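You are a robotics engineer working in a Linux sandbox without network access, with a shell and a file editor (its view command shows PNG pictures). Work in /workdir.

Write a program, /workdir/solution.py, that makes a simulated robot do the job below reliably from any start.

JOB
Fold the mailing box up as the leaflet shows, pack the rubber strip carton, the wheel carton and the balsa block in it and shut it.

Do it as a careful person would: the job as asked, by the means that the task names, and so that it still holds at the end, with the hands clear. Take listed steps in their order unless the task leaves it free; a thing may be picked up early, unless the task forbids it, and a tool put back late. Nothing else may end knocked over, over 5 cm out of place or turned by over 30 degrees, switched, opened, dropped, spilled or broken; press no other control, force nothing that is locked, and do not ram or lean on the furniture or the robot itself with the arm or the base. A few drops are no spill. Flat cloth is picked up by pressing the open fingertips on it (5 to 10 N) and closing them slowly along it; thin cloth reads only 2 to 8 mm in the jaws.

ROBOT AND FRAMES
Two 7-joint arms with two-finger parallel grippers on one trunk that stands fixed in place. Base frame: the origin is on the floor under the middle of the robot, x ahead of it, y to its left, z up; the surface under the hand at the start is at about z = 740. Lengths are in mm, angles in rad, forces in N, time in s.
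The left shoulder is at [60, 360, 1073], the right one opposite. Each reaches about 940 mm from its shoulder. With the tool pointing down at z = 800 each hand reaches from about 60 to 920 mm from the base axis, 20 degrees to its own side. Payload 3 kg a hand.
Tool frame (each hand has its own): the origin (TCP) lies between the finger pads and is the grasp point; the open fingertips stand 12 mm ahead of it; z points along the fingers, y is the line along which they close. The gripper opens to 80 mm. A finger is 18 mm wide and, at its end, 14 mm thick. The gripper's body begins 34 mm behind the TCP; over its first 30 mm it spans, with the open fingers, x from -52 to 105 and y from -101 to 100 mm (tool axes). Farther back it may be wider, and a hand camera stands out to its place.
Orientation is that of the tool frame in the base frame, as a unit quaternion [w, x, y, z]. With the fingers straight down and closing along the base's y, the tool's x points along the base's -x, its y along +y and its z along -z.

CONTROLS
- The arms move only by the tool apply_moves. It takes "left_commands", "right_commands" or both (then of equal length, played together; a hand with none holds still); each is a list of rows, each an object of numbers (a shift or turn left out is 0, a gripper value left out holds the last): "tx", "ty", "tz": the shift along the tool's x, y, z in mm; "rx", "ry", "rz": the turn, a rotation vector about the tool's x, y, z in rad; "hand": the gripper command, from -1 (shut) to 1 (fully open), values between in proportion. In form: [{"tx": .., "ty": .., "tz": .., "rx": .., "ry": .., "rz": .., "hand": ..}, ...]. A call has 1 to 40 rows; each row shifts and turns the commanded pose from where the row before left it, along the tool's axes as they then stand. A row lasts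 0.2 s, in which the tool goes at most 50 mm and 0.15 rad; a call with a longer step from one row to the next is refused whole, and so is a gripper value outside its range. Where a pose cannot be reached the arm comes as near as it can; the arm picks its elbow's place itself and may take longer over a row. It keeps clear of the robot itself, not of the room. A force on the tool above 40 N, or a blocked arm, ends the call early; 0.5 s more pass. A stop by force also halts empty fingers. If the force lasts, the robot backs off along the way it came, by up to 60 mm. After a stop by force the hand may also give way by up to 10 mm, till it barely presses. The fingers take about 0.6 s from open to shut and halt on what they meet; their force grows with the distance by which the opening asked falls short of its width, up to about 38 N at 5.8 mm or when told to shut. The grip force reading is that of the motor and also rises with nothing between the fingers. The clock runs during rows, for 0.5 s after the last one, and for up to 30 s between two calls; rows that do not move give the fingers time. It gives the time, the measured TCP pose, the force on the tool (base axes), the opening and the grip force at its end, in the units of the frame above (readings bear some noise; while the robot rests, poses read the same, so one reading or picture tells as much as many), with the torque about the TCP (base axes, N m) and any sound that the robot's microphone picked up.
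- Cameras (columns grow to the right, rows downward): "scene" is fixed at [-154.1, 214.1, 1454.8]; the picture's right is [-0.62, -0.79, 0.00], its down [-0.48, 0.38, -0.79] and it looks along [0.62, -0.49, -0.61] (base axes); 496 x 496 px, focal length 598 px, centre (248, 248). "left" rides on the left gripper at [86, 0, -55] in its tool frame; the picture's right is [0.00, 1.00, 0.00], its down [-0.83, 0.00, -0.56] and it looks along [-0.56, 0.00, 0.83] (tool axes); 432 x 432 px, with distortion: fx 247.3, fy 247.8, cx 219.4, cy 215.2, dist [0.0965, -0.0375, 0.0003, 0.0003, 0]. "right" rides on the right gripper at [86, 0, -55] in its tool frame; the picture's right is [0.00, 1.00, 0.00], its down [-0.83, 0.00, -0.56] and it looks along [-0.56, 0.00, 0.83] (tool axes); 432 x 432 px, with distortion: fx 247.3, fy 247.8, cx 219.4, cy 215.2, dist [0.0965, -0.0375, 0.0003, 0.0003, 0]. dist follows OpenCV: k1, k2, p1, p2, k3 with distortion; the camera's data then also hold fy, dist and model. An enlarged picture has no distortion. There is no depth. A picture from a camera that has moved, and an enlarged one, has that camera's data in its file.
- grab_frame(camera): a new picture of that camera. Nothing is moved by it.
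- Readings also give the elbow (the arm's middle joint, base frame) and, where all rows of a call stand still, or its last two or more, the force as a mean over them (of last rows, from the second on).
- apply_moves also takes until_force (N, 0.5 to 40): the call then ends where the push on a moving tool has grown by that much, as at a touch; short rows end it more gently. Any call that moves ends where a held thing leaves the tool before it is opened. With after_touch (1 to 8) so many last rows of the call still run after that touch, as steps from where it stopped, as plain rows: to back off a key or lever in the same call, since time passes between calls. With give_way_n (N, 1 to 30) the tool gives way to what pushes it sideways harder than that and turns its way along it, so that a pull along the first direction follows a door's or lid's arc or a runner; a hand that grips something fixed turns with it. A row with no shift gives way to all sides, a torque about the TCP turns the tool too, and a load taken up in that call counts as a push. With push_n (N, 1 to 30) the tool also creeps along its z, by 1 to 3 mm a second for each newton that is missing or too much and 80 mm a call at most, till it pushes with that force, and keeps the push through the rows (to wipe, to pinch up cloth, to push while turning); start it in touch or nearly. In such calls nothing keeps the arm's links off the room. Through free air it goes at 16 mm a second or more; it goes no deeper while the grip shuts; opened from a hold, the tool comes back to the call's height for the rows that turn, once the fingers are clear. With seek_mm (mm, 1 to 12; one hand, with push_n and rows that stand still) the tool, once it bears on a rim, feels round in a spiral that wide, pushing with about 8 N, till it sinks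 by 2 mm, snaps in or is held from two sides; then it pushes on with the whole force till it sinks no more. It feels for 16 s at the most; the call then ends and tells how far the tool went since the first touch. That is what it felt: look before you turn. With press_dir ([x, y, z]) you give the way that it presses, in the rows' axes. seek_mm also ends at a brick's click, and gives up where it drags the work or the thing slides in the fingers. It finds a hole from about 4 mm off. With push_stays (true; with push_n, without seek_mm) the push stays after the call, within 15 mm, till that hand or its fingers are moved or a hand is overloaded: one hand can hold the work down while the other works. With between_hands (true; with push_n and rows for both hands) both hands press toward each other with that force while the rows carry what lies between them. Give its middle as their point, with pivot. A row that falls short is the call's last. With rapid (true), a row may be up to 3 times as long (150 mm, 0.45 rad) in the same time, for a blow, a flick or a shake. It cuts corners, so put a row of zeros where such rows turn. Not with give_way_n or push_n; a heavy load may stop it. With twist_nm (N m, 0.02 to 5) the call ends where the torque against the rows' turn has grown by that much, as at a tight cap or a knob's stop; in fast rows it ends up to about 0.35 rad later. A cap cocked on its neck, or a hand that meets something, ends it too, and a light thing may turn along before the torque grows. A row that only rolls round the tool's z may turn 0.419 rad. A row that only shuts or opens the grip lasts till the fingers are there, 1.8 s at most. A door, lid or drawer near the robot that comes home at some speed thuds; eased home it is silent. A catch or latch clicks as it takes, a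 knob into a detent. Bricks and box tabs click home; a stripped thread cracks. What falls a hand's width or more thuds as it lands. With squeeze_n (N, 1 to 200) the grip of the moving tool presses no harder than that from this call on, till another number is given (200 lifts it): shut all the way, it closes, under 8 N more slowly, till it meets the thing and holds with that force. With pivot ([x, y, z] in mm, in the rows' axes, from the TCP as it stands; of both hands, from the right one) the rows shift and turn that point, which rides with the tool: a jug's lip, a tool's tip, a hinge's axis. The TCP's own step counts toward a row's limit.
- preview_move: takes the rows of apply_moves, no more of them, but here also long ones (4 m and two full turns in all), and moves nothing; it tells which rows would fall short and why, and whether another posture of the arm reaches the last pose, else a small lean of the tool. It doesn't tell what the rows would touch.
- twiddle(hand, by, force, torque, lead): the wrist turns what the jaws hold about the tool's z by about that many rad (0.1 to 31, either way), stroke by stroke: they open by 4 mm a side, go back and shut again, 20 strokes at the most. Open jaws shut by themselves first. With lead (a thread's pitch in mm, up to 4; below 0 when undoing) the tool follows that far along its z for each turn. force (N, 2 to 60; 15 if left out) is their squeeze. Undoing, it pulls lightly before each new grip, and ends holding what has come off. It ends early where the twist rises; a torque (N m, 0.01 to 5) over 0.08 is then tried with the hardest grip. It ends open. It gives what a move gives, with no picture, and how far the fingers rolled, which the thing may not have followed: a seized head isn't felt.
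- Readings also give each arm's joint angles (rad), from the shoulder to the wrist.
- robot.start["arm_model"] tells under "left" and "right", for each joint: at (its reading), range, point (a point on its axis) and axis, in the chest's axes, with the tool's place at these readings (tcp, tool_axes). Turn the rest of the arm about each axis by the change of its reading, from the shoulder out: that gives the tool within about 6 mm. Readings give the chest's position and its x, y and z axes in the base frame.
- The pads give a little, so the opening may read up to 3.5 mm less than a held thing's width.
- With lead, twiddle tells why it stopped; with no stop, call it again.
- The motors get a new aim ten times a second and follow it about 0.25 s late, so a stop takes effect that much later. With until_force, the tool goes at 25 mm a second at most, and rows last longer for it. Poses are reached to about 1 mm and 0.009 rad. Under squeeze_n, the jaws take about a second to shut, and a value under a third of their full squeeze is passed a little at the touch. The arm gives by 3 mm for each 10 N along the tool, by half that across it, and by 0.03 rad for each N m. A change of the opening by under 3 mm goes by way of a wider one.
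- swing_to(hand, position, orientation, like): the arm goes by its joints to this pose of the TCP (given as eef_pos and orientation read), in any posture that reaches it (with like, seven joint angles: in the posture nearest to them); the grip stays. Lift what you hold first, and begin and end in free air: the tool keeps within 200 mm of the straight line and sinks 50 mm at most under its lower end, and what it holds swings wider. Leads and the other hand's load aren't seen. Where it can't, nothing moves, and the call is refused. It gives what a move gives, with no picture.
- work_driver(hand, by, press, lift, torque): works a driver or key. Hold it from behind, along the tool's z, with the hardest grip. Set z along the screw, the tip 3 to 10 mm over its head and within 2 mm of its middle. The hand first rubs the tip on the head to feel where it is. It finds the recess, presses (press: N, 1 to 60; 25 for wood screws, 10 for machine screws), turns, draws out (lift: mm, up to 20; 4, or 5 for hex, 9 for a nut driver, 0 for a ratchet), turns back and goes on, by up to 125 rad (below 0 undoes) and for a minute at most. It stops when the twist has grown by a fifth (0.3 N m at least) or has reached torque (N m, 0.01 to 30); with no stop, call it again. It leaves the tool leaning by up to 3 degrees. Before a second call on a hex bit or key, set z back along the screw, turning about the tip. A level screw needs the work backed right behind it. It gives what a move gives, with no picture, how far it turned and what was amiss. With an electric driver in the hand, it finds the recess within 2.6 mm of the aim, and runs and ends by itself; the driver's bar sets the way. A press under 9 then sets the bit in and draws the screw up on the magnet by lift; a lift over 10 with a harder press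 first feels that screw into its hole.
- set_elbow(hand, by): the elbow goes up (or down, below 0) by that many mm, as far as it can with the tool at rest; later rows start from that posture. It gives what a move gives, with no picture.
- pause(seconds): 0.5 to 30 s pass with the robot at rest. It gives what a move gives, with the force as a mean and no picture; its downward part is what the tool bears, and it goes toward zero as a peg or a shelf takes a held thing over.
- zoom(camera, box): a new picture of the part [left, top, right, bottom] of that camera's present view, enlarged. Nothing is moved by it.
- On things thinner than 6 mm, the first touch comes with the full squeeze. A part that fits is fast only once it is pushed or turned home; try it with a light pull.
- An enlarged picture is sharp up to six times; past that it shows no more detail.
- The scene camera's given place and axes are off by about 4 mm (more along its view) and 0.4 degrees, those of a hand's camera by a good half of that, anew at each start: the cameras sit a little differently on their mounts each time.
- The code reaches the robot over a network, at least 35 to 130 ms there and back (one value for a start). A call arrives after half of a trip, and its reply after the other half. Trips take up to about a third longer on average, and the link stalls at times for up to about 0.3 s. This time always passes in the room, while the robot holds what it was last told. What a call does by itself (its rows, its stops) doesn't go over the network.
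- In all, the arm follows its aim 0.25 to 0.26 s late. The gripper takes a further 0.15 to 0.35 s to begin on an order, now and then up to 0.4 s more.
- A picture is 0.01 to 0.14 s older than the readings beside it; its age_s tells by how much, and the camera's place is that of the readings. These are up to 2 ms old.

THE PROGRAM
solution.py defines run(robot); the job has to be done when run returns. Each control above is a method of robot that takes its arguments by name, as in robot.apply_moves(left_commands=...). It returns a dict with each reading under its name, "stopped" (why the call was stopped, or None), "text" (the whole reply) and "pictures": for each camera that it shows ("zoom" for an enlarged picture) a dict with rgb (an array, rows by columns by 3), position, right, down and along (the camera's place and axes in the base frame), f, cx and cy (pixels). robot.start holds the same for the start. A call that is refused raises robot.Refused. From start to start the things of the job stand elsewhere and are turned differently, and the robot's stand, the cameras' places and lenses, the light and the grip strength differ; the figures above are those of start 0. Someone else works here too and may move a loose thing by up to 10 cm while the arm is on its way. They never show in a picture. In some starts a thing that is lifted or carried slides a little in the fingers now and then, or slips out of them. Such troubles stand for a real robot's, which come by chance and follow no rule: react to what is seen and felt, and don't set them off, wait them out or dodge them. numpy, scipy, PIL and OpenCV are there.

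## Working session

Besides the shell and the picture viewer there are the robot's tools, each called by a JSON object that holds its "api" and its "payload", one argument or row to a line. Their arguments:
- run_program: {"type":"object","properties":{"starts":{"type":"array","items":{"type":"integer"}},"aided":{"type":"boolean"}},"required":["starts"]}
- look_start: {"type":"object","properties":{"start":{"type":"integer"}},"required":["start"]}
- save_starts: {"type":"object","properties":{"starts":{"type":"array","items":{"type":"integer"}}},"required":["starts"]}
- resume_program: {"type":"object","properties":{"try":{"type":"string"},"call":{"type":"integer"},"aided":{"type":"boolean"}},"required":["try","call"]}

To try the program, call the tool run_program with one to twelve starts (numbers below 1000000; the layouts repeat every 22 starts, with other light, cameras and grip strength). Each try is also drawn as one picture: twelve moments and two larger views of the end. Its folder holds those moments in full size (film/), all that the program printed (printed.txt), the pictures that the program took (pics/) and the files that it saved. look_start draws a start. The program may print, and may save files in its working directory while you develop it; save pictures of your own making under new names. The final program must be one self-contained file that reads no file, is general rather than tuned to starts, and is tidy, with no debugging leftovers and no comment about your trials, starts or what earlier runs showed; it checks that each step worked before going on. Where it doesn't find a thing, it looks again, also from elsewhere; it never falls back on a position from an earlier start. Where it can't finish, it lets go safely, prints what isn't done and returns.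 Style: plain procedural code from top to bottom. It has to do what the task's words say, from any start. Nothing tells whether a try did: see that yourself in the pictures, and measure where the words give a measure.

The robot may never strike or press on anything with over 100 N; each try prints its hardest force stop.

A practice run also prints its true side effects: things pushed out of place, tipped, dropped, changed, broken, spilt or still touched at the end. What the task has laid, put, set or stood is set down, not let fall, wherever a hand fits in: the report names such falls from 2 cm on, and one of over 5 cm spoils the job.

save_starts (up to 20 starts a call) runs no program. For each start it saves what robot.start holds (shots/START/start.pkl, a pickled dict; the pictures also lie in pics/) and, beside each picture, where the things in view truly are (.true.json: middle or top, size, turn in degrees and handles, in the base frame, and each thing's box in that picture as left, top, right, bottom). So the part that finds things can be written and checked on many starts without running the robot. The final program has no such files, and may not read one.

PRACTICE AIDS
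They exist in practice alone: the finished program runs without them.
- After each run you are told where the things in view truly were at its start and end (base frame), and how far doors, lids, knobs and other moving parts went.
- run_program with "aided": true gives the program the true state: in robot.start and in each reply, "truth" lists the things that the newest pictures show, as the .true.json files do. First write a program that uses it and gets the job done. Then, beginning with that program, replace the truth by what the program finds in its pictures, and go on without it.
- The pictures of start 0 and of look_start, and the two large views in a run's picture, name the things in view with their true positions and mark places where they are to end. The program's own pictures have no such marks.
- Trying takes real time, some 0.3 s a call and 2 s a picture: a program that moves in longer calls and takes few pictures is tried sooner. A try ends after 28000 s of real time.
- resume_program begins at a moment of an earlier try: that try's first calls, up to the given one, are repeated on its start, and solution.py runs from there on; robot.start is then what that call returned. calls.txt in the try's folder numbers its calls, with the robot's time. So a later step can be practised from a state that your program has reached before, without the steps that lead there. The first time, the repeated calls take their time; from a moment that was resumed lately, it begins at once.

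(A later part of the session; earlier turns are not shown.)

```bash
cd /workdir && ls && wc -l src/*.py && cat src/mk src/mkd 2>/dev/null; cat mk mkd lg 2>/dev/null; cat /tmp/ex.py
```

```text
dev
pics
runs
shots
solution.py
src
start0
   84 src/a_base.py
   95 src/b_arm.py
   57 src/c_model.py
  147 src/d_plan.py
   27 src/dry.py
  137 src/e_move.py
    4 src/ed.py
   95 src/f_see.py
   22 src/fake.py
  154 src/g_find.py
   89 src/h_things.py
   87 src/i_look.py
  115 src/j_carry.py
  218 src/k_fold.py
   95 src/l_pack.py
    7 src/ld.py
   85 src/m_lid.py
   49 src/n_run.py
   12 src/tsurv.py
   14 src/tthing.py
   18 src/vmap.py
   29 src/vp.py
   11 src/vt.py
   11 src/why.py
   84 src/x_dev.py
   26 src/x_survey.py
 1772 total
#!/bin/sh
cd /workdir/src; cat "$@" > /workdir/solution.py
#!/usr/bin/env python3
# mkd [state.pkl] [extra files]: builds the dev solution
import sys,pickle,zlib,base64
src=''.join(open(f'/workdir/src/{f}.py').read() for f in 'a_base b_arm c_model d_plan e_move f_see g_find h_things i_look j_carry k_fold l_pack m_lid n_run x_dev'.split())
for a in sys.argv[1:]:
    if a.endswith('.pkl'):
        raw=open(a,'rb').read(); st=pickle.loads(raw); print('resume at call',st['n'],'after',st['done'][-1])
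        src+=f"\nD['resume']={base64.b64encode(zlib.compress(raw)).decode()!r}\n"
    elif a.endswith('.py'): src+=open(a).read()
    else: src+='\n'+a+'\n'
open('/workdir/solution.py','w').write(src); compile(src,'s','exec')
def experiment():
    S['box']=vec(509.9,-256.21,10.225); S['aim']={h:pose_of(h) for h in SIDE}; D['n']=204; S['failures']=0
    S["angles"].update({"front wall": 52.0, "wall top": 55.0, "inner wall": 34.0})
    work=dict(hand='right',at=5,pair=-1,rotation=tool(180)); hand='right'
    S['aim']['right']=jaw_pose(work,*roll_point(86,76,30,32),44,-4); S['aim']['left']=raised(S['aim']['left'],-6)
    move(hand, [jaw_pose(work, -36, 38, 44)], step=6)
    print(lock_inner_wall(work)); lift(hand); set_grip('left',30); lift('left')
```

```bash
cd /workdir/src && cat a_base.py b_arm.py c_model.py d_plan.py
```

```text
"""Fold the mailing box, pack the two cartons and the balsa block in it and shut it.

Lengths are in mm and angles in degrees unless said otherwise. A pose is (position, rotation matrix).
The box's frame stands on the table under the middle of the bottom panel, with y toward the lid.
A step that goes wrong raises RuntimeError; the hands then back off, look again and repeat it.
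"""
import heapq

import cv2
import numpy as np
from scipy.optimize import least_squares
from scipy.spatial.transform import Rotation

TABLE = 740.0
TIP = 12.3                  # from the TCP to the fingertips
CARD = 3.0
HOVER = 130.0               # fingertip height between steps
UP = np.array([0.0, 0.0, 1.0])
SIDE = {"left": 1, "right": -1}
OTHER = {"left": "right", "right": "left"}

S = {}                      # the robot, its last readings and all that is known of the table


# ---------------------------------------------------------------- geometry

def vec(*values):
    return np.array(values, float)


def sin(degrees):
    return np.sin(np.radians(degrees))


def cos(degrees):
    return np.cos(np.radians(degrees))


def heading(azimuth):
    return vec(cos(azimuth), sin(azimuth), 0)


def turn(axis, degrees):
    return Rotation.from_rotvec(np.radians(degrees) * np.asarray(axis, float)).as_matrix()


def tool(camera, lean=0, toward=0):
    """Fingers down, the camera on the side of one azimuth, the wrist leaning toward another."""
    return turn(heading(toward + 90), lean) @ turn(UP, camera - 180) @ np.diag([-1.0, 1, -1])


def frame(place=None):
    """The pose of a place (x, y, yaw) on the table; the box's if none is given."""
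    x, y, yaw = S["box"] if place is None else place
    return vec(x, y, TABLE), turn(UP, yaw)


def to_base(points, place=None):
    origin, axes = frame(place)
    return np.asarray(points, float) @ axes.T + origin


def to_box(points, place=None):
    origin, axes = frame(place)
    return (np.asarray(points, float) - origin) @ axes


def tips_at(point, rotation, place=None):
    """The TCP pose that puts the middle of the fingertips at a point; both are given in the box's frame."""
    return to_base(vec(*point) - TIP * rotation[:, 2], place), frame(place)[1] @ rotation


def raised(pose, by):
    return pose[0] + by * UP, pose[1]


def half_width(rotation, direction):
    """How far the shut fingertips reach from their middle in a direction."""
    return 9 * abs(rotation[:, 0] @ direction) + 13.3 * abs(rotation[:, 1] @ direction)


def rotation_vector(matrix):
    return Rotation.from_matrix(matrix).as_rotvec()


# ---------------------------------------------------------------- the arms' shape

LINKS = [(0, 0, 0), (0, 0, -1), (0, 316, 1), (82.5, 0, 1), (-82.5, 384, -1), (0, 0, 1), (88, 0, 1)]
JOINT_SIGN = vec(1, 1, 1, -1, 1, -1, 1)
JOINT_LOW = vec(-2.86, -1.72, -2.86, 0.1, -2.86, -0.57, -3.64)
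JOINT_HIGH = vec(2.86, 1.72, 2.86, 3.03, 2.86, 3.12, 2.07)
JOINT_SEED = vec(-1.33, 0.47, 1.51, 2.56, -0.77, 0.7, -0.77)
# Balls that fill an arm: link, centre in that link's frame, radius. The last two are the fingers.
BALLS = np.array(
    [(2, 0, 0, -60, 58), (2, 0, 0, -110, 60), (2, 82, 60, 0, 56), (2, 82, 20, 0, 56),
     (3, 0, 0, 20, 56), (3, 0, 0, 60, 56), (3, -82, 100, 0, 58), (3, -82, 60, 0, 56),
     (4, 0, 30, 0, 52), (4, 0, 80, 0, 50), (4, 0, 0, -220, 56), (4, 0, 45, -180, 45),
     (4, 0, 75, -135, 34), (4, 0, 85, -90, 33), (4, 0, 90, -50, 34), (4, 0, -10, 0, 52),
     (5, 88, 36, 0, 46), (5, 88, 0, 0, 46), (5, 88, -20, 0, 45), (5, 44, 0, 0, 48), (6, 0, 0, 75, 46)]
    + [(7, 0, y, z, 25) for y in (-81, -49, -16, 16, 49, 81) for z in (-59, -80)]
    + [(7, -38, 0, -60, 19), (7, -38, 0, -76, 19), (7, 86, 0, -58, 22), (7, 60, 0, -72, 14), (7, 38, 0, -85, 14),
       (7, 0, 0, -22, 22), (7, 0, 0, 0, 16)], float)
BALL_LINK = BALLS[:, 0].astype(int)


def link_frames(hand, joints):
    """The frames of the seven links and of the tool. The left arm is the right one's mirror image."""
    at = np.eye(4)
    at[:3, 3] = 60, -360, 1073
    frames = []
    for (a, d, twist), angle in zip(LINKS, joints * JOINT_SIGN + [0, 0, 0, 0, 0, np.pi, 0]):
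        flat, c, s = 1.0 - abs(twist), np.cos(angle), np.sin(angle)
        at = at @ np.array([[c, -s, 0, a], [s * flat, c * flat, -twist, -d * twist],
                            [s * twist, c * twist, flat, d * flat], [0, 0, 0, 1]])
        frames.append(at)
    frames = np.array(frames + [at @ np.array([[-1, 0, 0, 0], [0, -1, 0, 0], [0, 0, 1, 207.0], [0, 0, 0, 1]])])
    if hand == "left":
        frames[:, 1, :] *= -1
        frames[7, :3, 1] *= -1
    return frames


def balls_of(hand, joints):
    frames = link_frames(hand, joints)[BALL_LINK]
    return np.einsum("nij,nj->ni", frames[:, :3, :3], BALLS[:, 1:4]) + frames[:, :3, 3]


def arm_gap(one, other):
    """The least gap between two arms; either may be a stack of postures."""
    apart = np.linalg.norm(one[..., :, None, :] - other[..., None, :, :], axis=-1)
    return (apart - BALLS[:, 4, None] - BALLS[:, 4]).min()


def swivel_of(hand, frames):
    """How far the elbow is swung outward from upright."""
    shoulder, elbow, wrist = frames[[0, 3, 5], :3, 3]
    along = (wrist - shoulder) / np.linalg.norm(wrist - shoulder)
    out = vec(-along[1], along[0], 0) / np.hypot(along[0], along[1])
    return np.degrees(np.arctan2((elbow - shoulder) @ out * SIDE[hand], (elbow - shoulder) @ np.cross(along, out)))


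def joints_for(hand, pose, joints, swivel=None):
    """Damped inverse kinematics from a nearby posture. Gives the joints and whether they reach the pose."""
    for _ in range(60):
        frames = link_frames(hand, joints)
        shift, spin = (pose[0] - frames[7, :3, 3]) / 1000, rotation_vector(pose[1] @ frames[7, :3, :3].T)
        far, askew = np.linalg.norm(shift), np.linalg.norm(spin)
        swing = 0 if swivel is None else np.radians(swivel - swivel_of(hand, frames))
        if far < 0.0004 and askew < 0.002 and abs(swing) < 0.02:
            break
        axes = frames[:7, :3, 2] * JOINT_SIGN[:, None] * -SIDE[hand]
        jacobian = np.r_[np.cross(axes, frames[7, :3, 3] - frames[:7, :3, 3]).T / 1000, axes.T]
        inverse = jacobian.T @ np.linalg.inv(jacobian @ jacobian.T + 1e-4 * np.eye(6))
        change = inverse @ np.r_[shift, spin] / max(1, far / 0.05, askew / 0.2)
        if swivel is not None:
            along, upper = frames[5, :3, 3] - frames[0, :3, 3], frames[3, :3, 3] - frames[0, :3, 3]
            way = np.cross(along / np.linalg.norm(along), upper) * -SIDE[hand]
            slope = np.r_[np.cross(axes[:3], upper) @ way / (way @ way), 0, 0, 0, 0]
            free = slope - inverse @ jacobian @ slope
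            change += free * np.clip(swing, -0.15, 0.15) / max(slope @ free, 0.02)
        joints = np.clip(joints + change, JOINT_LOW, JOINT_HIGH)
    return joints, far < 0.002 and askew < 0.01


def posture_for(hand, pose, swivel):
    """Joints for a pose with the elbow up, found without a nearby posture."""
    joints = JOINT_SEED.copy()
    frames = link_frames(hand, joints)
    wanted, has = pose[0] - frames[0, :3, 3], frames[7, :3, 3] - frames[0, :3, 3]
    joints[0] -= SIDE[hand] * (np.arctan2(wanted[1], wanted[0]) - np.arctan2(has[1], has[0]))
    x = link_frames(hand, joints)[7, :3, :3].T @ pose[1][:, 0]
    middle = (JOINT_LOW[6] + JOINT_HIGH[6]) / 2
    joints[6] = (joints[6] - SIDE[hand] * np.arctan2(x[1], x[0]) - middle + np.pi) % (2 * np.pi) - np.pi + middle
    joints, reached = joints_for(hand, pose, np.clip(joints, JOINT_LOW, JOINT_HIGH), swivel)
    if not reached and abs(joints[6] - middle) > JOINT_HIGH[6] - middle - 0.02:
        joints[6] = 2 * middle - joints[6]
        joints, reached = joints_for(hand, pose, joints, swivel)
    return joints, reached


# ---------------------------------------------------------------- the box and the things

# Each panel of the flat blank: its parent, a point of its crease, the azimuth from the crease outward, its outline.
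PANELS = {
    "bottom": (None, (0, 0), 0, [(-96.5, -79), (96.5, -79), (96.5, 79), (-96.5, 79)]),
    "front wall": ("bottom", (0, -79), -90, [(-98, -79), (-98, -124.5), (98, -124.5), (98, -79)]),
    "wall top": ("front wall", (0, -124.5), -90, [(-94, -124.5), (-94, -130.7), (94, -130.7), (94, -124.5)]),
    "inner wall": ("wall top", (0, -130.7), -90, [(-94, -130.7), (-91, -174.6), (91, -174.6), (94, -130.7)]),
    "back wall": ("bottom", (0, 79), 90, [(-96.5, 79), (-96.5, 124), (96.5, 124), (96.5, 79)]),
    "lid": ("back wall", (0, 124), 90, [(-92, 124), (-92, 272), (92, 272), (92, 124)]),
    "flap": ("lid", (0, 272), 90, [(-88, 272), (-76, 310), (76, 310), (88, 272)]),
}
SIDES = {-1: "left side", 1: "right side"}
WINGS = {-1: "left wing", 1: "right wing"}
EARS = {(-1, -1): "left front ear", (1, -1): "right front ear", (-1, 1): "left back ear", (1, 1): "right back ear"}
for sx in (-1, 1):
    PANELS[SIDES[sx]] = ("bottom", (96.5 * sx, 0), 90 - 90 * sx,
                         [(x * sx, y) for x, y in ((96.5, -75.6), (141.5, -75.6), (141.5, 75.6), (96.5, 75.6))])
    PANELS[WINGS[sx]] = ("lid", (92 * sx, 0), 90 - 90 * sx,
                         [(x * sx, y) for x, y in ((92, 130.5), (106, 136.5), (118, 149), (129, 171), (129, 251.5), (92, 266))])
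    for sy, end in ((-1, 135), (1, 128)):
        PANELS[EARS[sx, sy]] = (SIDES[sx], (0, 75.6 * sy), 90 * sy,
                                [(x * sx, y * sy) for x, y in ((99.7, 75.6), (99.7, end), (130, end), (140, end - 20), (140, 75.6))])
# For the panels that come to stand with a cut edge uppermost: at which corner of the outline that edge begins.
TOP_EDGE = {"flap": 1, **dict.fromkeys(SIDES.values(), 1), **dict.fromkeys(WINGS.values(), 3), **dict.fromkeys(EARS.values(), 3)}

# Each thing to pack: its size and its place (x, y, yaw) in the box, which leaves room for the fingers.
THINGS = {
    "rubber strip carton": ((70, 45, 28), (-3, 48, 0)),
    "wheel carton": ((55, 45, 26), (-44, -14, 90)),
    "balsa block": ((75, 35, 25), (32, -24, 0)),
}


def panel_frames(angles):
    """For each panel, the rotation and shift that take it from the flat blank to where it is folded."""
    frames = {"bottom": (np.eye(3), np.zeros(3))}
    for name, (parent, crease, outward, _) in PANELS.items():
        if parent:
            rotation, shift = frames[parent]
            fold, pivot = turn(heading(outward - 90), angles[name]), vec(*crease, CARD / 2)
            frames[name] = rotation @ fold, rotation @ (pivot - fold @ pivot) + shift
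    return frames


def lies_flat(name):
    return name is None or abs(S["angles"][name]) < 3 and lies_flat(PANELS[name][0])


def inside(outline, points):
    """Which points lie within a convex outline."""
    corners = np.array(outline, float)
    edges, rays = np.roll(corners, -1, 0) - corners, points[..., None, :2] - corners
    crossed = edges[:, 0] * rays[..., 1] - edges[:, 1] * rays[..., 0]
    return (crossed >= 0).all(-1) | (crossed <= 0).all(-1)


# ---------------------------------------------------------------- planning

CELL = 4.0                  # the maps of the table: cell size, first corner, cells along x and y
MAP_CORNER = vec(60, -900)
MAP_SHAPE = (290, 450)
PARK = {hand: (vec(440, 600 * side, 1120), tool(90 * side)) for hand, side in SIDE.items()}


def map_at(grid, points):
    cells = np.round((points[..., :2] - MAP_CORNER) / CELL).astype(int)
    return grid[np.clip(cells[..., 0], 0, MAP_SHAPE[0] - 1), np.clip(cells[..., 1], 0, MAP_SHAPE[1] - 1)]


def block_gap(points, centre, axes, half):
    return np.linalg.norm(np.maximum(abs((points - centre) @ axes) - half, 0), axis=-1)


def room_gap(balls, spare=()):
    """The least gap of an arm's postures to all around it, apart from the panels and things in spare."""
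    radius = BALLS[:, 4]
    gaps = [(balls[..., :-2, 2] - radius[:-2] - TABLE).min()]
    for height, away in S["clutter"]:
        gaps.append((np.hypot(map_at(away, balls), np.maximum(balls[..., 2] - TABLE - height, 0)) - radius).min())
    for side in SIDE.values():
        gaps.append((block_gap(balls, vec(60, 360 * side, 900), np.eye(3), vec(105, 105, 230)) - radius)[..., 4:].min())
    for name, place in S["things"].items():
        if name not in spare:
            gaps.append((block_gap(balls, *frame(place), THINGS[name][0] / vec(2, 2, 1)) - radius).min())
    if S["box"] is not None:
        in_box = to_box(balls)
        for name, (rotation, shift) in panel_frames(S["angles"]).items():
            if name not in spare and not lies_flat(name):
                low, high = np.min(PANELS[name][3], 0), np.max(PANELS[name][3], 0)
                middle = rotation @ vec(*(low + high) / 2, CARD / 2) + shift
                gap = block_gap(in_box, middle, rotation, vec(*(high - low) / 2, CARD / 2)) - radius
                gaps.append(gap[..., :-2].min())
                gaps[-1] += 12 * (gaps[-1] > 0)             # the box is known closely, so it needs less room
        if S["packed"] and "bottom" not in spare:
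            gaps.append((block_gap(in_box, np.zeros(3), np.eye(3), vec(60, 70, 31)) - radius)[..., :-2].min())
    return min(gaps)


def key_of(hand, option):
    return hand, *(np.round(option.get(field, 0), 1).tobytes() for field in ("rotation", "point", "at"))


def postures(hand, option):
    """The ways in which an arm goes through an option's poses: each with its merit, first joints and balls."""
    ways = []
    reach = max(np.linalg.norm(p - 207 * r[:, 2] - vec(60, 360 * SIDE[hand], 1073)) for p, r in option["poses"])
    if option.get("hand", hand) != hand or reach > 810:
        return ways
    cost = option.get("cost", 0) + 20 * S["tried"].count(key_of(hand, option))      # a repeated step is done another way
    for swivel in (15, 35, 55, 75):
        joints, reached = posture_for(hand, option["poses"][0], swivel)
        path = [joints]
        for pose in option["poses"][1:]:
            if reached:
                joints, reached = joints_for(hand, pose, joints)
                path.append(joints)
        path = np.array(path)
        margin = min((path - JOINT_LOW).min(), (JOINT_HIGH - path).min(), (path[:, 3].min() - 0.6) / 2)
        if reached and margin > 0.04:
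            balls = np.array([balls_of(hand, joints) for joints in path])
            room = room_gap(balls, option.get("spare", ()))
            if room > 2:
                merit = 100 * min(margin, 0.3) + 2 * min(room, 14) - 0.05 * abs(swivel - 40) - cost
                ways.append((merit, path[0], balls))
    return ways


def choose(works, holds=None):
    """The best option for a working hand and for the other one, which is parked if it has nothing to hold; or None."""
    best = None
    for hand, other in OTHER.items():
        working = [(way, option) for option in works for way in postures(hand, option)]
        others = [{"poses": [PARK[other]]}] if holds is None else holds
        holding = [(way, option) for option in others for way in postures(other, option)] if working else []
        for work_way, work in working:
            for hold_way, hold in holding:
                merit = work_way[0] + hold_way[0]
                if work.get("pair") == hold.get("pair") and (best is None or merit + 35 > best[0]):
                    gap = arm_gap(work_way[2][:, None], hold_way[2])
                    if gap > 10 and (best is None or merit + min(gap, 35) > best[0]):
                        best = (merit + min(gap, 35), dict(work, hand=hand, joints=work_way[1]),
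                                dict(hold, hand=other, joints=hold_way[1]))
    return best and best[1:]


def swing_path(hand, start, end):
    """The balls along a swing by the joints, or None where it is unsafe or the robot would refuse it."""
    path = np.array([balls_of(hand, joints) for joints in np.linspace(start, end, int(abs(end - start).max() / 0.06) + 2)])
    tcp = path[:, -1]
    line = tcp[-1] - tcp[0]
    share = np.clip((tcp - tcp[0]) @ line / max(line @ line, 1), 0, 1)
    if np.linalg.norm(tcp - tcp[0] - share[:, None] * line, axis=1).max() > 185:
        return None
    lowest = min(tcp[0, 2], tcp[-1, 2])
    if tcp[:, 2].min() < max(lowest - 40, min(lowest - 5, TABLE + 100)):
        return None
    return path if room_gap(path) > min(20, room_gap(path[[0, -1]]) - 3) else None


def route(goals, barred):
    """The shortest list of swings that brings the hands to their goals with the arms clear of each other, or None."""
    stops = {}
    for hand in SIDE:
        here = (pose_of(hand), joints_of(hand))
        stops[hand] = [here, goals.get(hand, here)]
        for pose, joints in stops[hand][:2]:
            high = raised(pose, max(TABLE + 340 - pose[0][2], 60))
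            drawn_in = 0.85 * high[0] + 0.15 * vec(60, 360 * SIDE[hand], high[0][2] - 400)
            for via in (drawn_in, high[0], (high[0] + PARK[hand][0]) / 2, PARK[hand][0]):
                there, reached = joints_for(hand, (via, pose[1]), joints, 40)
                if reached:
                    joints = there
                    stops[hand].append(((via, pose[1]), joints))
        stops[hand].append((PARK[hand], posture_for(hand, PARK[hand], 35)[0]))
    balls = {hand: [balls_of(hand, joints) for _, joints in stops[hand]] for hand in SIDE}
    first = tuple(int(hand not in goals) for hand in SIDE)
    paths, done, queue = {}, set(), [(0, first, first, [])]
    while queue:
        cost, state, before, swings = heapq.heappop(queue)
        if state in done:
            continue
        if swings:
            hand = swings[-1][0]
            k = list(SIDE).index(hand)
            leg = (hand, before[k], state[k])
            if leg not in paths:
                paths[leg] = swing_path(hand, stops[hand][before[k]][1], stops[hand][state[k]][1])
            path, still = paths[leg], balls[OTHER[hand]][state[1 - k]]
            ends = [balls[hand][before[k]], balls[hand][state[k]]]
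            if path is None or arm_gap(path, still) < max(8, min(35, arm_gap(np.array(ends), still) - 3)):
                continue
        if state == (1, 1):
            return swings
        done.add(state)
        for k, hand in enumerate(SIDE):
            for n, (pose, joints) in enumerate(stops[hand]):
                if n != state[k] and (hand, *np.round(pose[0] / 10)) not in barred:
                    after = (n, state[1]) if k == 0 else (state[0], n)
                    length = 1 + abs(joints - stops[hand][state[k]][1]).max()
                    heapq.heappush(queue, (cost + length + 1e-6 * len(queue), after, state, swings + [(hand, pose, joints)]))
    return None
```

```bash
cd /workdir/src && cat e_move.py k_fold.py
```

```text
# ---------------------------------------------------------------- moving

def call(control, **arguments):
    reply = getattr(S["robot"], control)(**arguments)
    S["readings"].update(reply)
    S["clicks"] += sum(line.count("click") for line in reply["text"].split("\n") if "heard" in line)
    return reply


def pose_of(hand):
    w, x, y, z = S["readings"][hand + "_orientation"]
    return vec(*S["readings"][hand + "_eef_pos"]), Rotation.from_quat([x, y, z, w]).as_matrix()


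def joints_of(hand):
    return vec(*S["readings"][hand + "_joint angles"])


def width_of(hand):
    return S["readings"][hand + "_grip_width"]


def tips_of(hand):
    position, rotation = pose_of(hand)
    return to_box(position + TIP * rotation[:, 2])


def force_on(hand):
    return vec(*S["readings"][hand + "_ft_force"]) @ frame()[1]


def rows_through(hand, poses, step=45.0):
    """The rows that take a hand straight through poses, or None if the arms would touch on the way."""
    position, rotation = S["aim"][hand]
    joints, still = joints_of(hand), balls_of(OTHER[hand], joints_of(OTHER[hand]))
    least = min(4, arm_gap(balls_of(hand, joints), still) - 2)
    rows = []
    for pose in poses:
        shift, spin = pose[0] - position, rotation_vector(rotation.T @ pose[1])
        count = int(max(np.linalg.norm(shift) / step, np.linalg.norm(spin) / 0.14)) + 1
        for _ in range(count):
            rows.append(dict(zip(("tx", "ty", "tz", "rx", "ry", "rz"), (np.r_[shift @ rotation, spin] / count).tolist())))
            position, rotation = position + shift / count, rotation @ Rotation.from_rotvec(spin / count).as_matrix()
            joints = joints_for(hand, (position, rotation), joints)[0]
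            if arm_gap(balls_of(hand, joints), still) < least:
                return None
    return rows


def move(hand, poses, step=45.0, grip=None, rest=0, **options):
    """Takes a hand straight through poses, in rows of at most step. Tells whether it ended at a touch."""
    rows = rows_through(hand, poses, step)
    if rows is None:
        raise RuntimeError("the arms would touch")
    rows += [{"tx": 0.0} for _ in range(rest)]
    if grip is not None:
        rows[0]["hand"] = grip / 40 - 1
    for first in range(0, len(rows), 40):
        reply = call("apply_moves", **{hand + "_commands": rows[first:first + 40]}, **options)
        if reply["stopped"] or "out of reach" in reply["text"]:
            S["aim"][hand] = pose_of(hand)
            if "until_force" in options and reply["stopped"] and "limit" not in reply["stopped"]:
                return True
            if reply["stopped"] or np.linalg.norm(pose_of(hand)[0] - poses[-1][0]) > 4:
                S["aim"][OTHER[hand]] = pose_of(OTHER[hand]) if reply["stopped"] else S["aim"][OTHER[hand]]
                raise RuntimeError(f"the {hand} hand did not get through: {reply['stopped'] or 'out of reach'}")
            return False
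    S["aim"][hand] = poses[-1]
    return False


def set_grip(hand, width, **options):
    call("apply_moves", **{hand + "_commands": [{"hand": width / 40 - 1}]}, **options)


def lift(hand, height=HOVER):
    """Straight up till the fingertips are at least this high, or slanting where the other arm is in the way."""
    by = TABLE + height + TIP - S["aim"][hand][0][2]
    if by > 1:
        first, last = raised(S["aim"][hand], min(by, 12)), raised(S["aim"][hand], by)
        ways = [[first, (last[0] + aside * heading(azimuth), last[1])] for aside in (0, 25, 50, 90) for azimuth in range(0, 360, 45)]
        move(hand, next((way for way in ways if rows_through(hand, way)), ways[0]))


def go(options):
    """Swings the hands of chosen options to their first poses."""
    if options is None:
        raise RuntimeError("no posture of the arms reaches there")
    barred, keys = set(), [key_of(option["hand"], option) for option in options]
    S["tried"] += keys
    while True:
        goals = {option["hand"]: (option["poses"][0], option["joints"]) for option in options
                 if abs(option["joints"] - joints_of(option["hand"])).max() > 0.06
                 or np.linalg.norm(option["poses"][0][0] - S["aim"][option["hand"]][0]) > 10}
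        swings = route(goals, barred) if goals else []
        if swings is None:
            S["tried"] += 2 * keys
            raise RuntimeError("no safe way for the arms")
        for hand, pose, joints in swings:
            x, y, z, w = Rotation.from_matrix(pose[1]).as_quat().tolist()
            try:
                reply = call("swing_to", hand=hand, position=pose[0].tolist(), orientation=[w, x, y, z], like=joints.tolist())
            except S["robot"].Refused:
                barred.add((hand, *np.round(pose[0] / 10)))
                break
            S["aim"][hand] = pose_of(hand) if reply["stopped"] else pose
            if reply["stopped"]:
                raise RuntimeError(f"the {hand} arm was stopped: {reply['stopped']}")
        else:
            return


def bear_down(hand, force):
    """Lowers a hand that is in touch till it presses straight down with a force, which then stays."""
    for _ in range(6):
        lack = force * UP - S["readings"][hand + "_ft_force"]
        if abs(lack[2]) < 2.5 and np.linalg.norm(lack) < 5:
            return
        move(hand, [(S["aim"][hand][0] - np.clip(lack / 3.2, -5, 5), S["aim"][hand][1])], step=1.6)
    if force_on(hand)[2] < force / 2:
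        raise RuntimeError("nothing firm to press on")


def back_off():
    """Eases off what the hands push against, sets down or lets go what they hold and lifts them clear."""
    for hand in SIDE:
        force = vec(*S["readings"][hand + "_ft_force"])
        sideways = np.hypot(*force[:2])
        if sideways > max(3, force[2]):
            move(hand, [(pose_of(hand)[0] + 10 * force * [1, 1, 0] / sideways, S["aim"][hand][1])], step=8)
    for hand in sorted(SIDE, key=lambda hand: S["readings"][hand + "_ft_force"][2]):
        if S["readings"][hand + "_grasp_force"] > 5 and width_of(hand) > 1.5:
            if width_of(hand) > 20:
                move(hand, [raised(S["aim"][hand], TABLE + TIP + 3 - S["aim"][hand][0][2])], until_force=4)
            set_grip(hand, min(width_of(hand) + 14, 80))
        lift(hand)


# ---------------------------------------------------------------- folding the sides, ears, wings and flap

def length_of(name):
    """From a panel's crease to its far edge."""
    _, crease, outward, outline = PANELS[name]
    return ((np.array(outline) - crease) @ heading(outward)[:2]).max()


def edge_pose(name, work, out, height):
    """Shut fingertips at a height, their face at a distance outward of a panel's crease."""
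    _, crease, outward, _ = PANELS[name]
    way = heading(outward)
    point = vec(*crease, height) + work["at"] * abs(heading(outward + 90)) + (out + half_width(work["rotation"], way)) * way
    return tips_at(point, work["rotation"])


def pushing_pose(name, work, angle):
    """Where the fingers stand when they have pushed a panel round to an angle."""
    if name in EARS.values():
        sx, sy = next(key for key in EARS if EARS[key] == name)
        rotation, shift = panel_frames(dict(S["angles"], **{name: angle}))[name]
        fingers = work["rotation"]
        away = -panel_frames(dict(S["angles"], **{name: max(angle, 20)}))[name][0][:, 2] * [1, 1, 0]
        corner = sum(half * fingers[:, k] * np.clip(3 * fingers[:, k] @ away, -1, 1) for k, half in ((0, 9), (1, 13.3)))
        return tips_at(rotation @ vec(124 * sx, 108.6 * sy, 0) + shift + corner * [1, 1, 0], fingers)
    length = length_of(name)
    if angle > 90:
        return edge_pose(name, work, (length - 11) * cos(angle) - 0.5 * sin(angle), 1.5 + (length - 11) * sin(angle) + 0.5 * cos(angle))
    return edge_pose(name, work, length * cos(angle) + 1.5 * sin(angle) - np.interp(angle, [40, 60, 90], [6, 3, 2]),
                     max(length * sin(angle) - np.interp(angle, [40, 60, 90], [7, 10, 11]), 2))


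def fold_options(name):
    """The ways to push a panel round with one hand while the other holds the box down."""
    (x, y), outward = PANELS[name][1:3]
    if name in EARS.values():
        works = [dict(rotation=tool(camera, lean, camera + 180), cost=1.5 * lean) for camera in (90, -90, 0, 180) for lean in (0, 20)]
        holds = (press_options([(0, -0.8 * y)]) + press_options([(0, 148 if y < 0 else -105)], cost=5)
                 + press_options([(0, 245)], cost=20))
    elif name in SIDES.values():
        works = [dict(at=at, rotation=tool(camera), cost=15 * (camera % 180 == 0)) for at in (-62, 62) for camera in (90, -90, outward + 180)]
        holds = press_options([(-x / 8, -52), (-x / 8, 52)], width=44) + press_options([(-0.6 * x, -58), (-0.6 * x, 58)], cost=25)
    elif name in WINGS.values():
        works = [dict(at=181, rotation=tool(-90)), dict(at=243, rotation=tool(90))]
        holds = (press_options([(-x / 4, 245)], [90], lean=25, toward=90) + press_options([(-0.63 * x, 255)], [90], cost=10)
                 + press_options([(-0.63 * x, 168)], [-90], cost=10) + press_options([(-0.63 * x, 152)], [-90], cost=30))
    else:
        works = [dict(at=at, rotation=tool(camera)) for at in (-58, 58) for camera in (90, 90 - 90 * np.sign(at))]
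        holds = sum((press_options([(at, 185)], [90 - 90 * np.sign(at)]) + press_options([(at, 163)], [-90], cost=25) for at in (-58, 58)), [])
    for work in works:
        first = pushing_pose(name, work, -40) if name in EARS.values() else edge_pose(name, work, length_of(name) + 13, 1)
        hover = raised(first, TABLE + HOVER + TIP - first[0][2])
        work.update(poses=[hover, first, pushing_pose(name, work, 90), pushing_pose(name, work, 155)], spare=[name])
    return works, holds


def feel_edge(name, work, length):
    """Slides the fingertips in just above the table till they bear on a panel's edge.

    Gives the edge's distance from the crease and the fingertips' height, or None if no edge lies there.
    """
    hand, way = work["hand"], heading(PANELS[name][2])
    move(hand, [edge_pose(name, work, length + 13, max(tips_of(hand)[2], 4)), edge_pose(name, work, length + 13, 4)], grip=0)
    move(hand, [edge_pose(name, work, length + 9, 2.5)], step=3)
    height = 0.8 - 0.7 * (tips_of(hand)[2] - 2.5)
    for out in np.arange(length + 3, length - 18, -4):
        move(hand, [edge_pose(name, work, out, height)], step=2.5)
        if force_on(hand) @ way > 3.5 + max(force_on(hand)[2] - 1, 0):
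            found = out + (pose_of(hand)[0] - S["aim"][hand][0]) @ frame()[1] @ way
            return np.clip(found, length - 9, length + 3), height
        height += 0.6 * (0.8 - tips_of(hand)[2])
    return None


def raise_edge(name, work):
    """Lifts a panel by its edge, if it lies flat, so that it stays up far enough for the fingers to get behind it."""
    hand, way = work["hand"], heading(PANELS[name][2])
    for bite in (6.5, 8, 8):
        felt = feel_edge(name, work, length_of(name))
        if felt is None:
            return
        length, height = felt
        arc = [edge_pose(name, work, (length - bite) * cos(angle), (length - bite + 3) * sin(angle) + height)
               for angle in (0, 3, 7, 13, 20, 27, 34, 42)]
        move(hand, arc[:6], step=5)
        if force_on(hand) @ way > 2.5:
            move(hand, arc[6:] + [edge_pose(name, work, length + 4, length / 2)], step=9)
            felt = feel_edge(name, work, length_of(name))
            if felt is not None:                # the push has shifted the box a little
                S["box"] = S["box"] + [*(frame()[1] @ way * min(felt[0] + 1 - length_of(name), 0))[:2], 0]
            return
        move(hand, [edge_pose(name, work, length + 13, length / 2)], step=12)
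    raise RuntimeError(f"the {name} slips off the fingers")


def stand_up(name, over, least):
    """Folds a panel well past upright, so that it springs back to no less than the least angle."""
    chosen = work, hold = get_ready(fold_options, name)
    hand, begin = work["hand"], -40 if name in EARS.values() else 14
    glance(chosen)
    press(hold)
    if name in EARS.values():
        move(hand, [raised(pushing_pose(name, work, begin), 50), pushing_pose(name, work, begin)], grip=0)
    else:
        raise_edge(name, work)
    if S["angles"][name] > 45:                  # it was folded before, but not far enough
        over += min(4 * S["failures"], 8 if name in SIDES.values() else 16)
    move(hand, [pushing_pose(name, work, angle) for angle in np.r_[begin:50:7, 50:over - 6:13]], step=12)
    move(hand, [pushing_pose(name, work, over)], step=3)
    call("pause", seconds=10)
    move(hand, [pushing_pose(name, work, angle) for angle in np.linspace(over, 0.66 * over - 35, 5)[1:]], step=20)
    S["angles"][name] = 45.0
    lift(hand)
    lift(hold["hand"])
    S["angles"][name] = standing_angle(find_box(), name)
    if S["angles"][name] < least:
        raise RuntimeError(f"the {name} does not stay up")


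# ---------------------------------------------------------------- rolling the front wall

def roll_point(front, top, inner, along):
    """A point along the inner wall, outward of the front crease and up, with the three creases at these angles."""
    angles = np.cumsum([front, top, inner])
    return vec(45, 6.7, along) @ np.c_[cos(angles), sin(angles)] + [0, 1.5]


def jaw_pose(work, out, height, width=0, lean=0, tilt=0):
    """Jaws that close across the front wall, the inner finger's far face at a distance outward of the front crease.

    The hand leans across the wall, and tilts along it, away from its camera.
    """
    rotation = turn(heading(0), lean) @ work["rotation"] @ turn((0, 1, 0), tilt)
    return tips_at(vec(work["at"], -79 - out, height) - (width / 2 + 13.3) * turn(heading(0), lean)[:, 1], rotation)


def side_pose(work, out, height):
    """Shut fingertips outward of the side that the other hand does not hold."""
    return tips_at(vec(-work["pair"] * (107 + out), -50, height), work["rotation"])


def roll_options():
    works = [dict(at=at, pair=sx, rotation=tool(camera), cost=abs(at) / 2, spare=["front wall", "wall top", "inner wall", SIDES[-sx]])
             for at in (-25, -5, 5, 25) for sx in SIDES for camera in (0, 180)]
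    for work in works:
        work["poses"] = [jaw_pose(work, 109, HOVER), side_pose(work, 26, 35), jaw_pose(work, 109, 1), jaw_pose(work, 0, 85, 44),
                         jaw_pose(work, -40, 6, 28), jaw_pose(work, -22, 6, 10, tilt=10)]
    return works, [pinch_option(sx, 50, tool(90, 15, 90), pair=sx, spare=[SIDES[sx]]) for sx in SIDES]


def raise_front_wall(work):
    """Lifts the front wall by its edge and lets it settle, then gets behind it and opens the jaws under its edge."""
    hand = work["hand"]
    shapes = (0, 0, 0), (2, 1, 1), (5, 2, 1), (9, 3, 2), (16, 5, 4), (28, 9, 7), (42, 13, 10), (54, 16, 12)
    bites = vec((4.5, 0), (4.5, 0), (4.5, 0), (4, 0.5), (3.5, 2), (3, 4), (2.5, 5.5), (2.5, 6.5))
    for harder in (0, 1, 2, 2.5):
        felt = feel_edge("front wall", work, 95.5)
        length, height = felt or (95.5, 2.0)
        edge = np.array([roll_point(*shape, max(length, 92) - 51.7) for shape in shapes])
        if felt:
            move(hand, [jaw_pose(work, *point) for point in edge - bites + [-harder, height - 1.8]], step=9, rest=3)
            slipped = force_on(hand)[1] > -1.0
            move(hand, [jaw_pose(work, *point) for point in (edge[6] - [0, 7], edge[5] - [0, 7], (length + 3, edge[4, 1]), (length + 3, 16))], step=20)
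            if slipped:
                continue
        move(hand, [jaw_pose(work, *point) for point in edge[4:] - [2, 11]], step=14)
        move(hand, [S["aim"][hand]], grip=44, rest=6)
        if np.linalg.norm(force_on(hand)) > 2.2:
            return
    raise RuntimeError("the front wall slips off the fingers")


def lock_inner_wall(work):
    """Folds the inner wall down between the jaws and presses its tabs home with the palm. Tells whether they clicked."""
    hand, clicks = work["hand"], S["clicks"]
    move(hand, [jaw_pose(work, -38.5, 38, 27)], step=3, grip=27, rest=3)
    move(hand, [jaw_pose(work, -39, 27, 27), jaw_pose(work, -39, 6, 27)], step=6)
    move(hand, [jaw_pose(work, -16.5, 6)], step=2, grip=0, rest=5)
    move(hand, [S["aim"][hand]], grip=9.5, rest=6)
    move(hand, [jaw_pose(work, -21.4, 11, 9.5, tilt=10)], step=2)
    for height in np.arange(8, -6, -2.5):
        if S["clicks"] >= clicks + 2 or force_on(hand)[2] > 26:
            break
        move(hand, [jaw_pose(work, -21.4, height, 9.5, tilt=10)], step=1.5)
    set_grip(hand, 26)
    return S["clicks"] > clicks


def roll_front_wall():
    """Brings the front wall up, rolls its top and the inner wall over the ears and presses the tabs home."""
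    chosen = work, hold = get_ready(roll_options)
    hand = work["hand"]
    glance(chosen)
    pinch(hold)
    bear_down(hold["hand"], 20)
    move(hand, [side_pose(work, 26, 85), side_pose(work, 26, 35)], grip=0)      # a side that sags lifts its ear into the roll
    move(hand, [side_pose(work, 0, 35)], step=6, rest=5)
    move(hand, [side_pose(work, 16, 40), side_pose(work, 16, 85), jaw_pose(work, 109, 85)])
    if S["angles"]["inner wall"]:               # it was rolled before and has sprung half open
        move(hand, [jaw_pose(work, -8, 24, 70)], grip=70)
        move(hand, [jaw_pose(work, face - 83.3, up, 70) for face, up in ((50, 26), (40, 32), (28, 37), (14, 41), (1.5, 43))], step=6)
        move(hand, [jaw_pose(work, -56, 43, 44)], step=3, grip=44)
    else:
        raise_front_wall(work)
        S["angles"].update({"front wall": 52.0, "wall top": 55.0, "inner wall": 34.0})
        shapes = (77, 20, 10, 34), (81, 35, 13, 33), (83, 52, 16, 32), (85, 66, 22, 32), (86, 76, 30, 32)
        move(hand, [jaw_pose(work, *roll_point(*shape), 44, lean) for shape, lean in zip(shapes, (4, 4, 0, 0, -4))], step=8)
        move(hand, [jaw_pose(work, -36, 38, 44)], step=6)
    locked = lock_inner_wall(work)
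    lift(hand)
    set_grip(hold["hand"], 30)
    lift(hold["hand"])
    if not locked:
        raise RuntimeError("the tabs did not click home")
    S["angles"].update({"front wall": 89.0, "wall top": 87.0, "inner wall": 94.0})
    S["angles"].update(dict.fromkeys([*SIDES.values(), EARS[-1, -1], EARS[1, -1]], 89.0))
```

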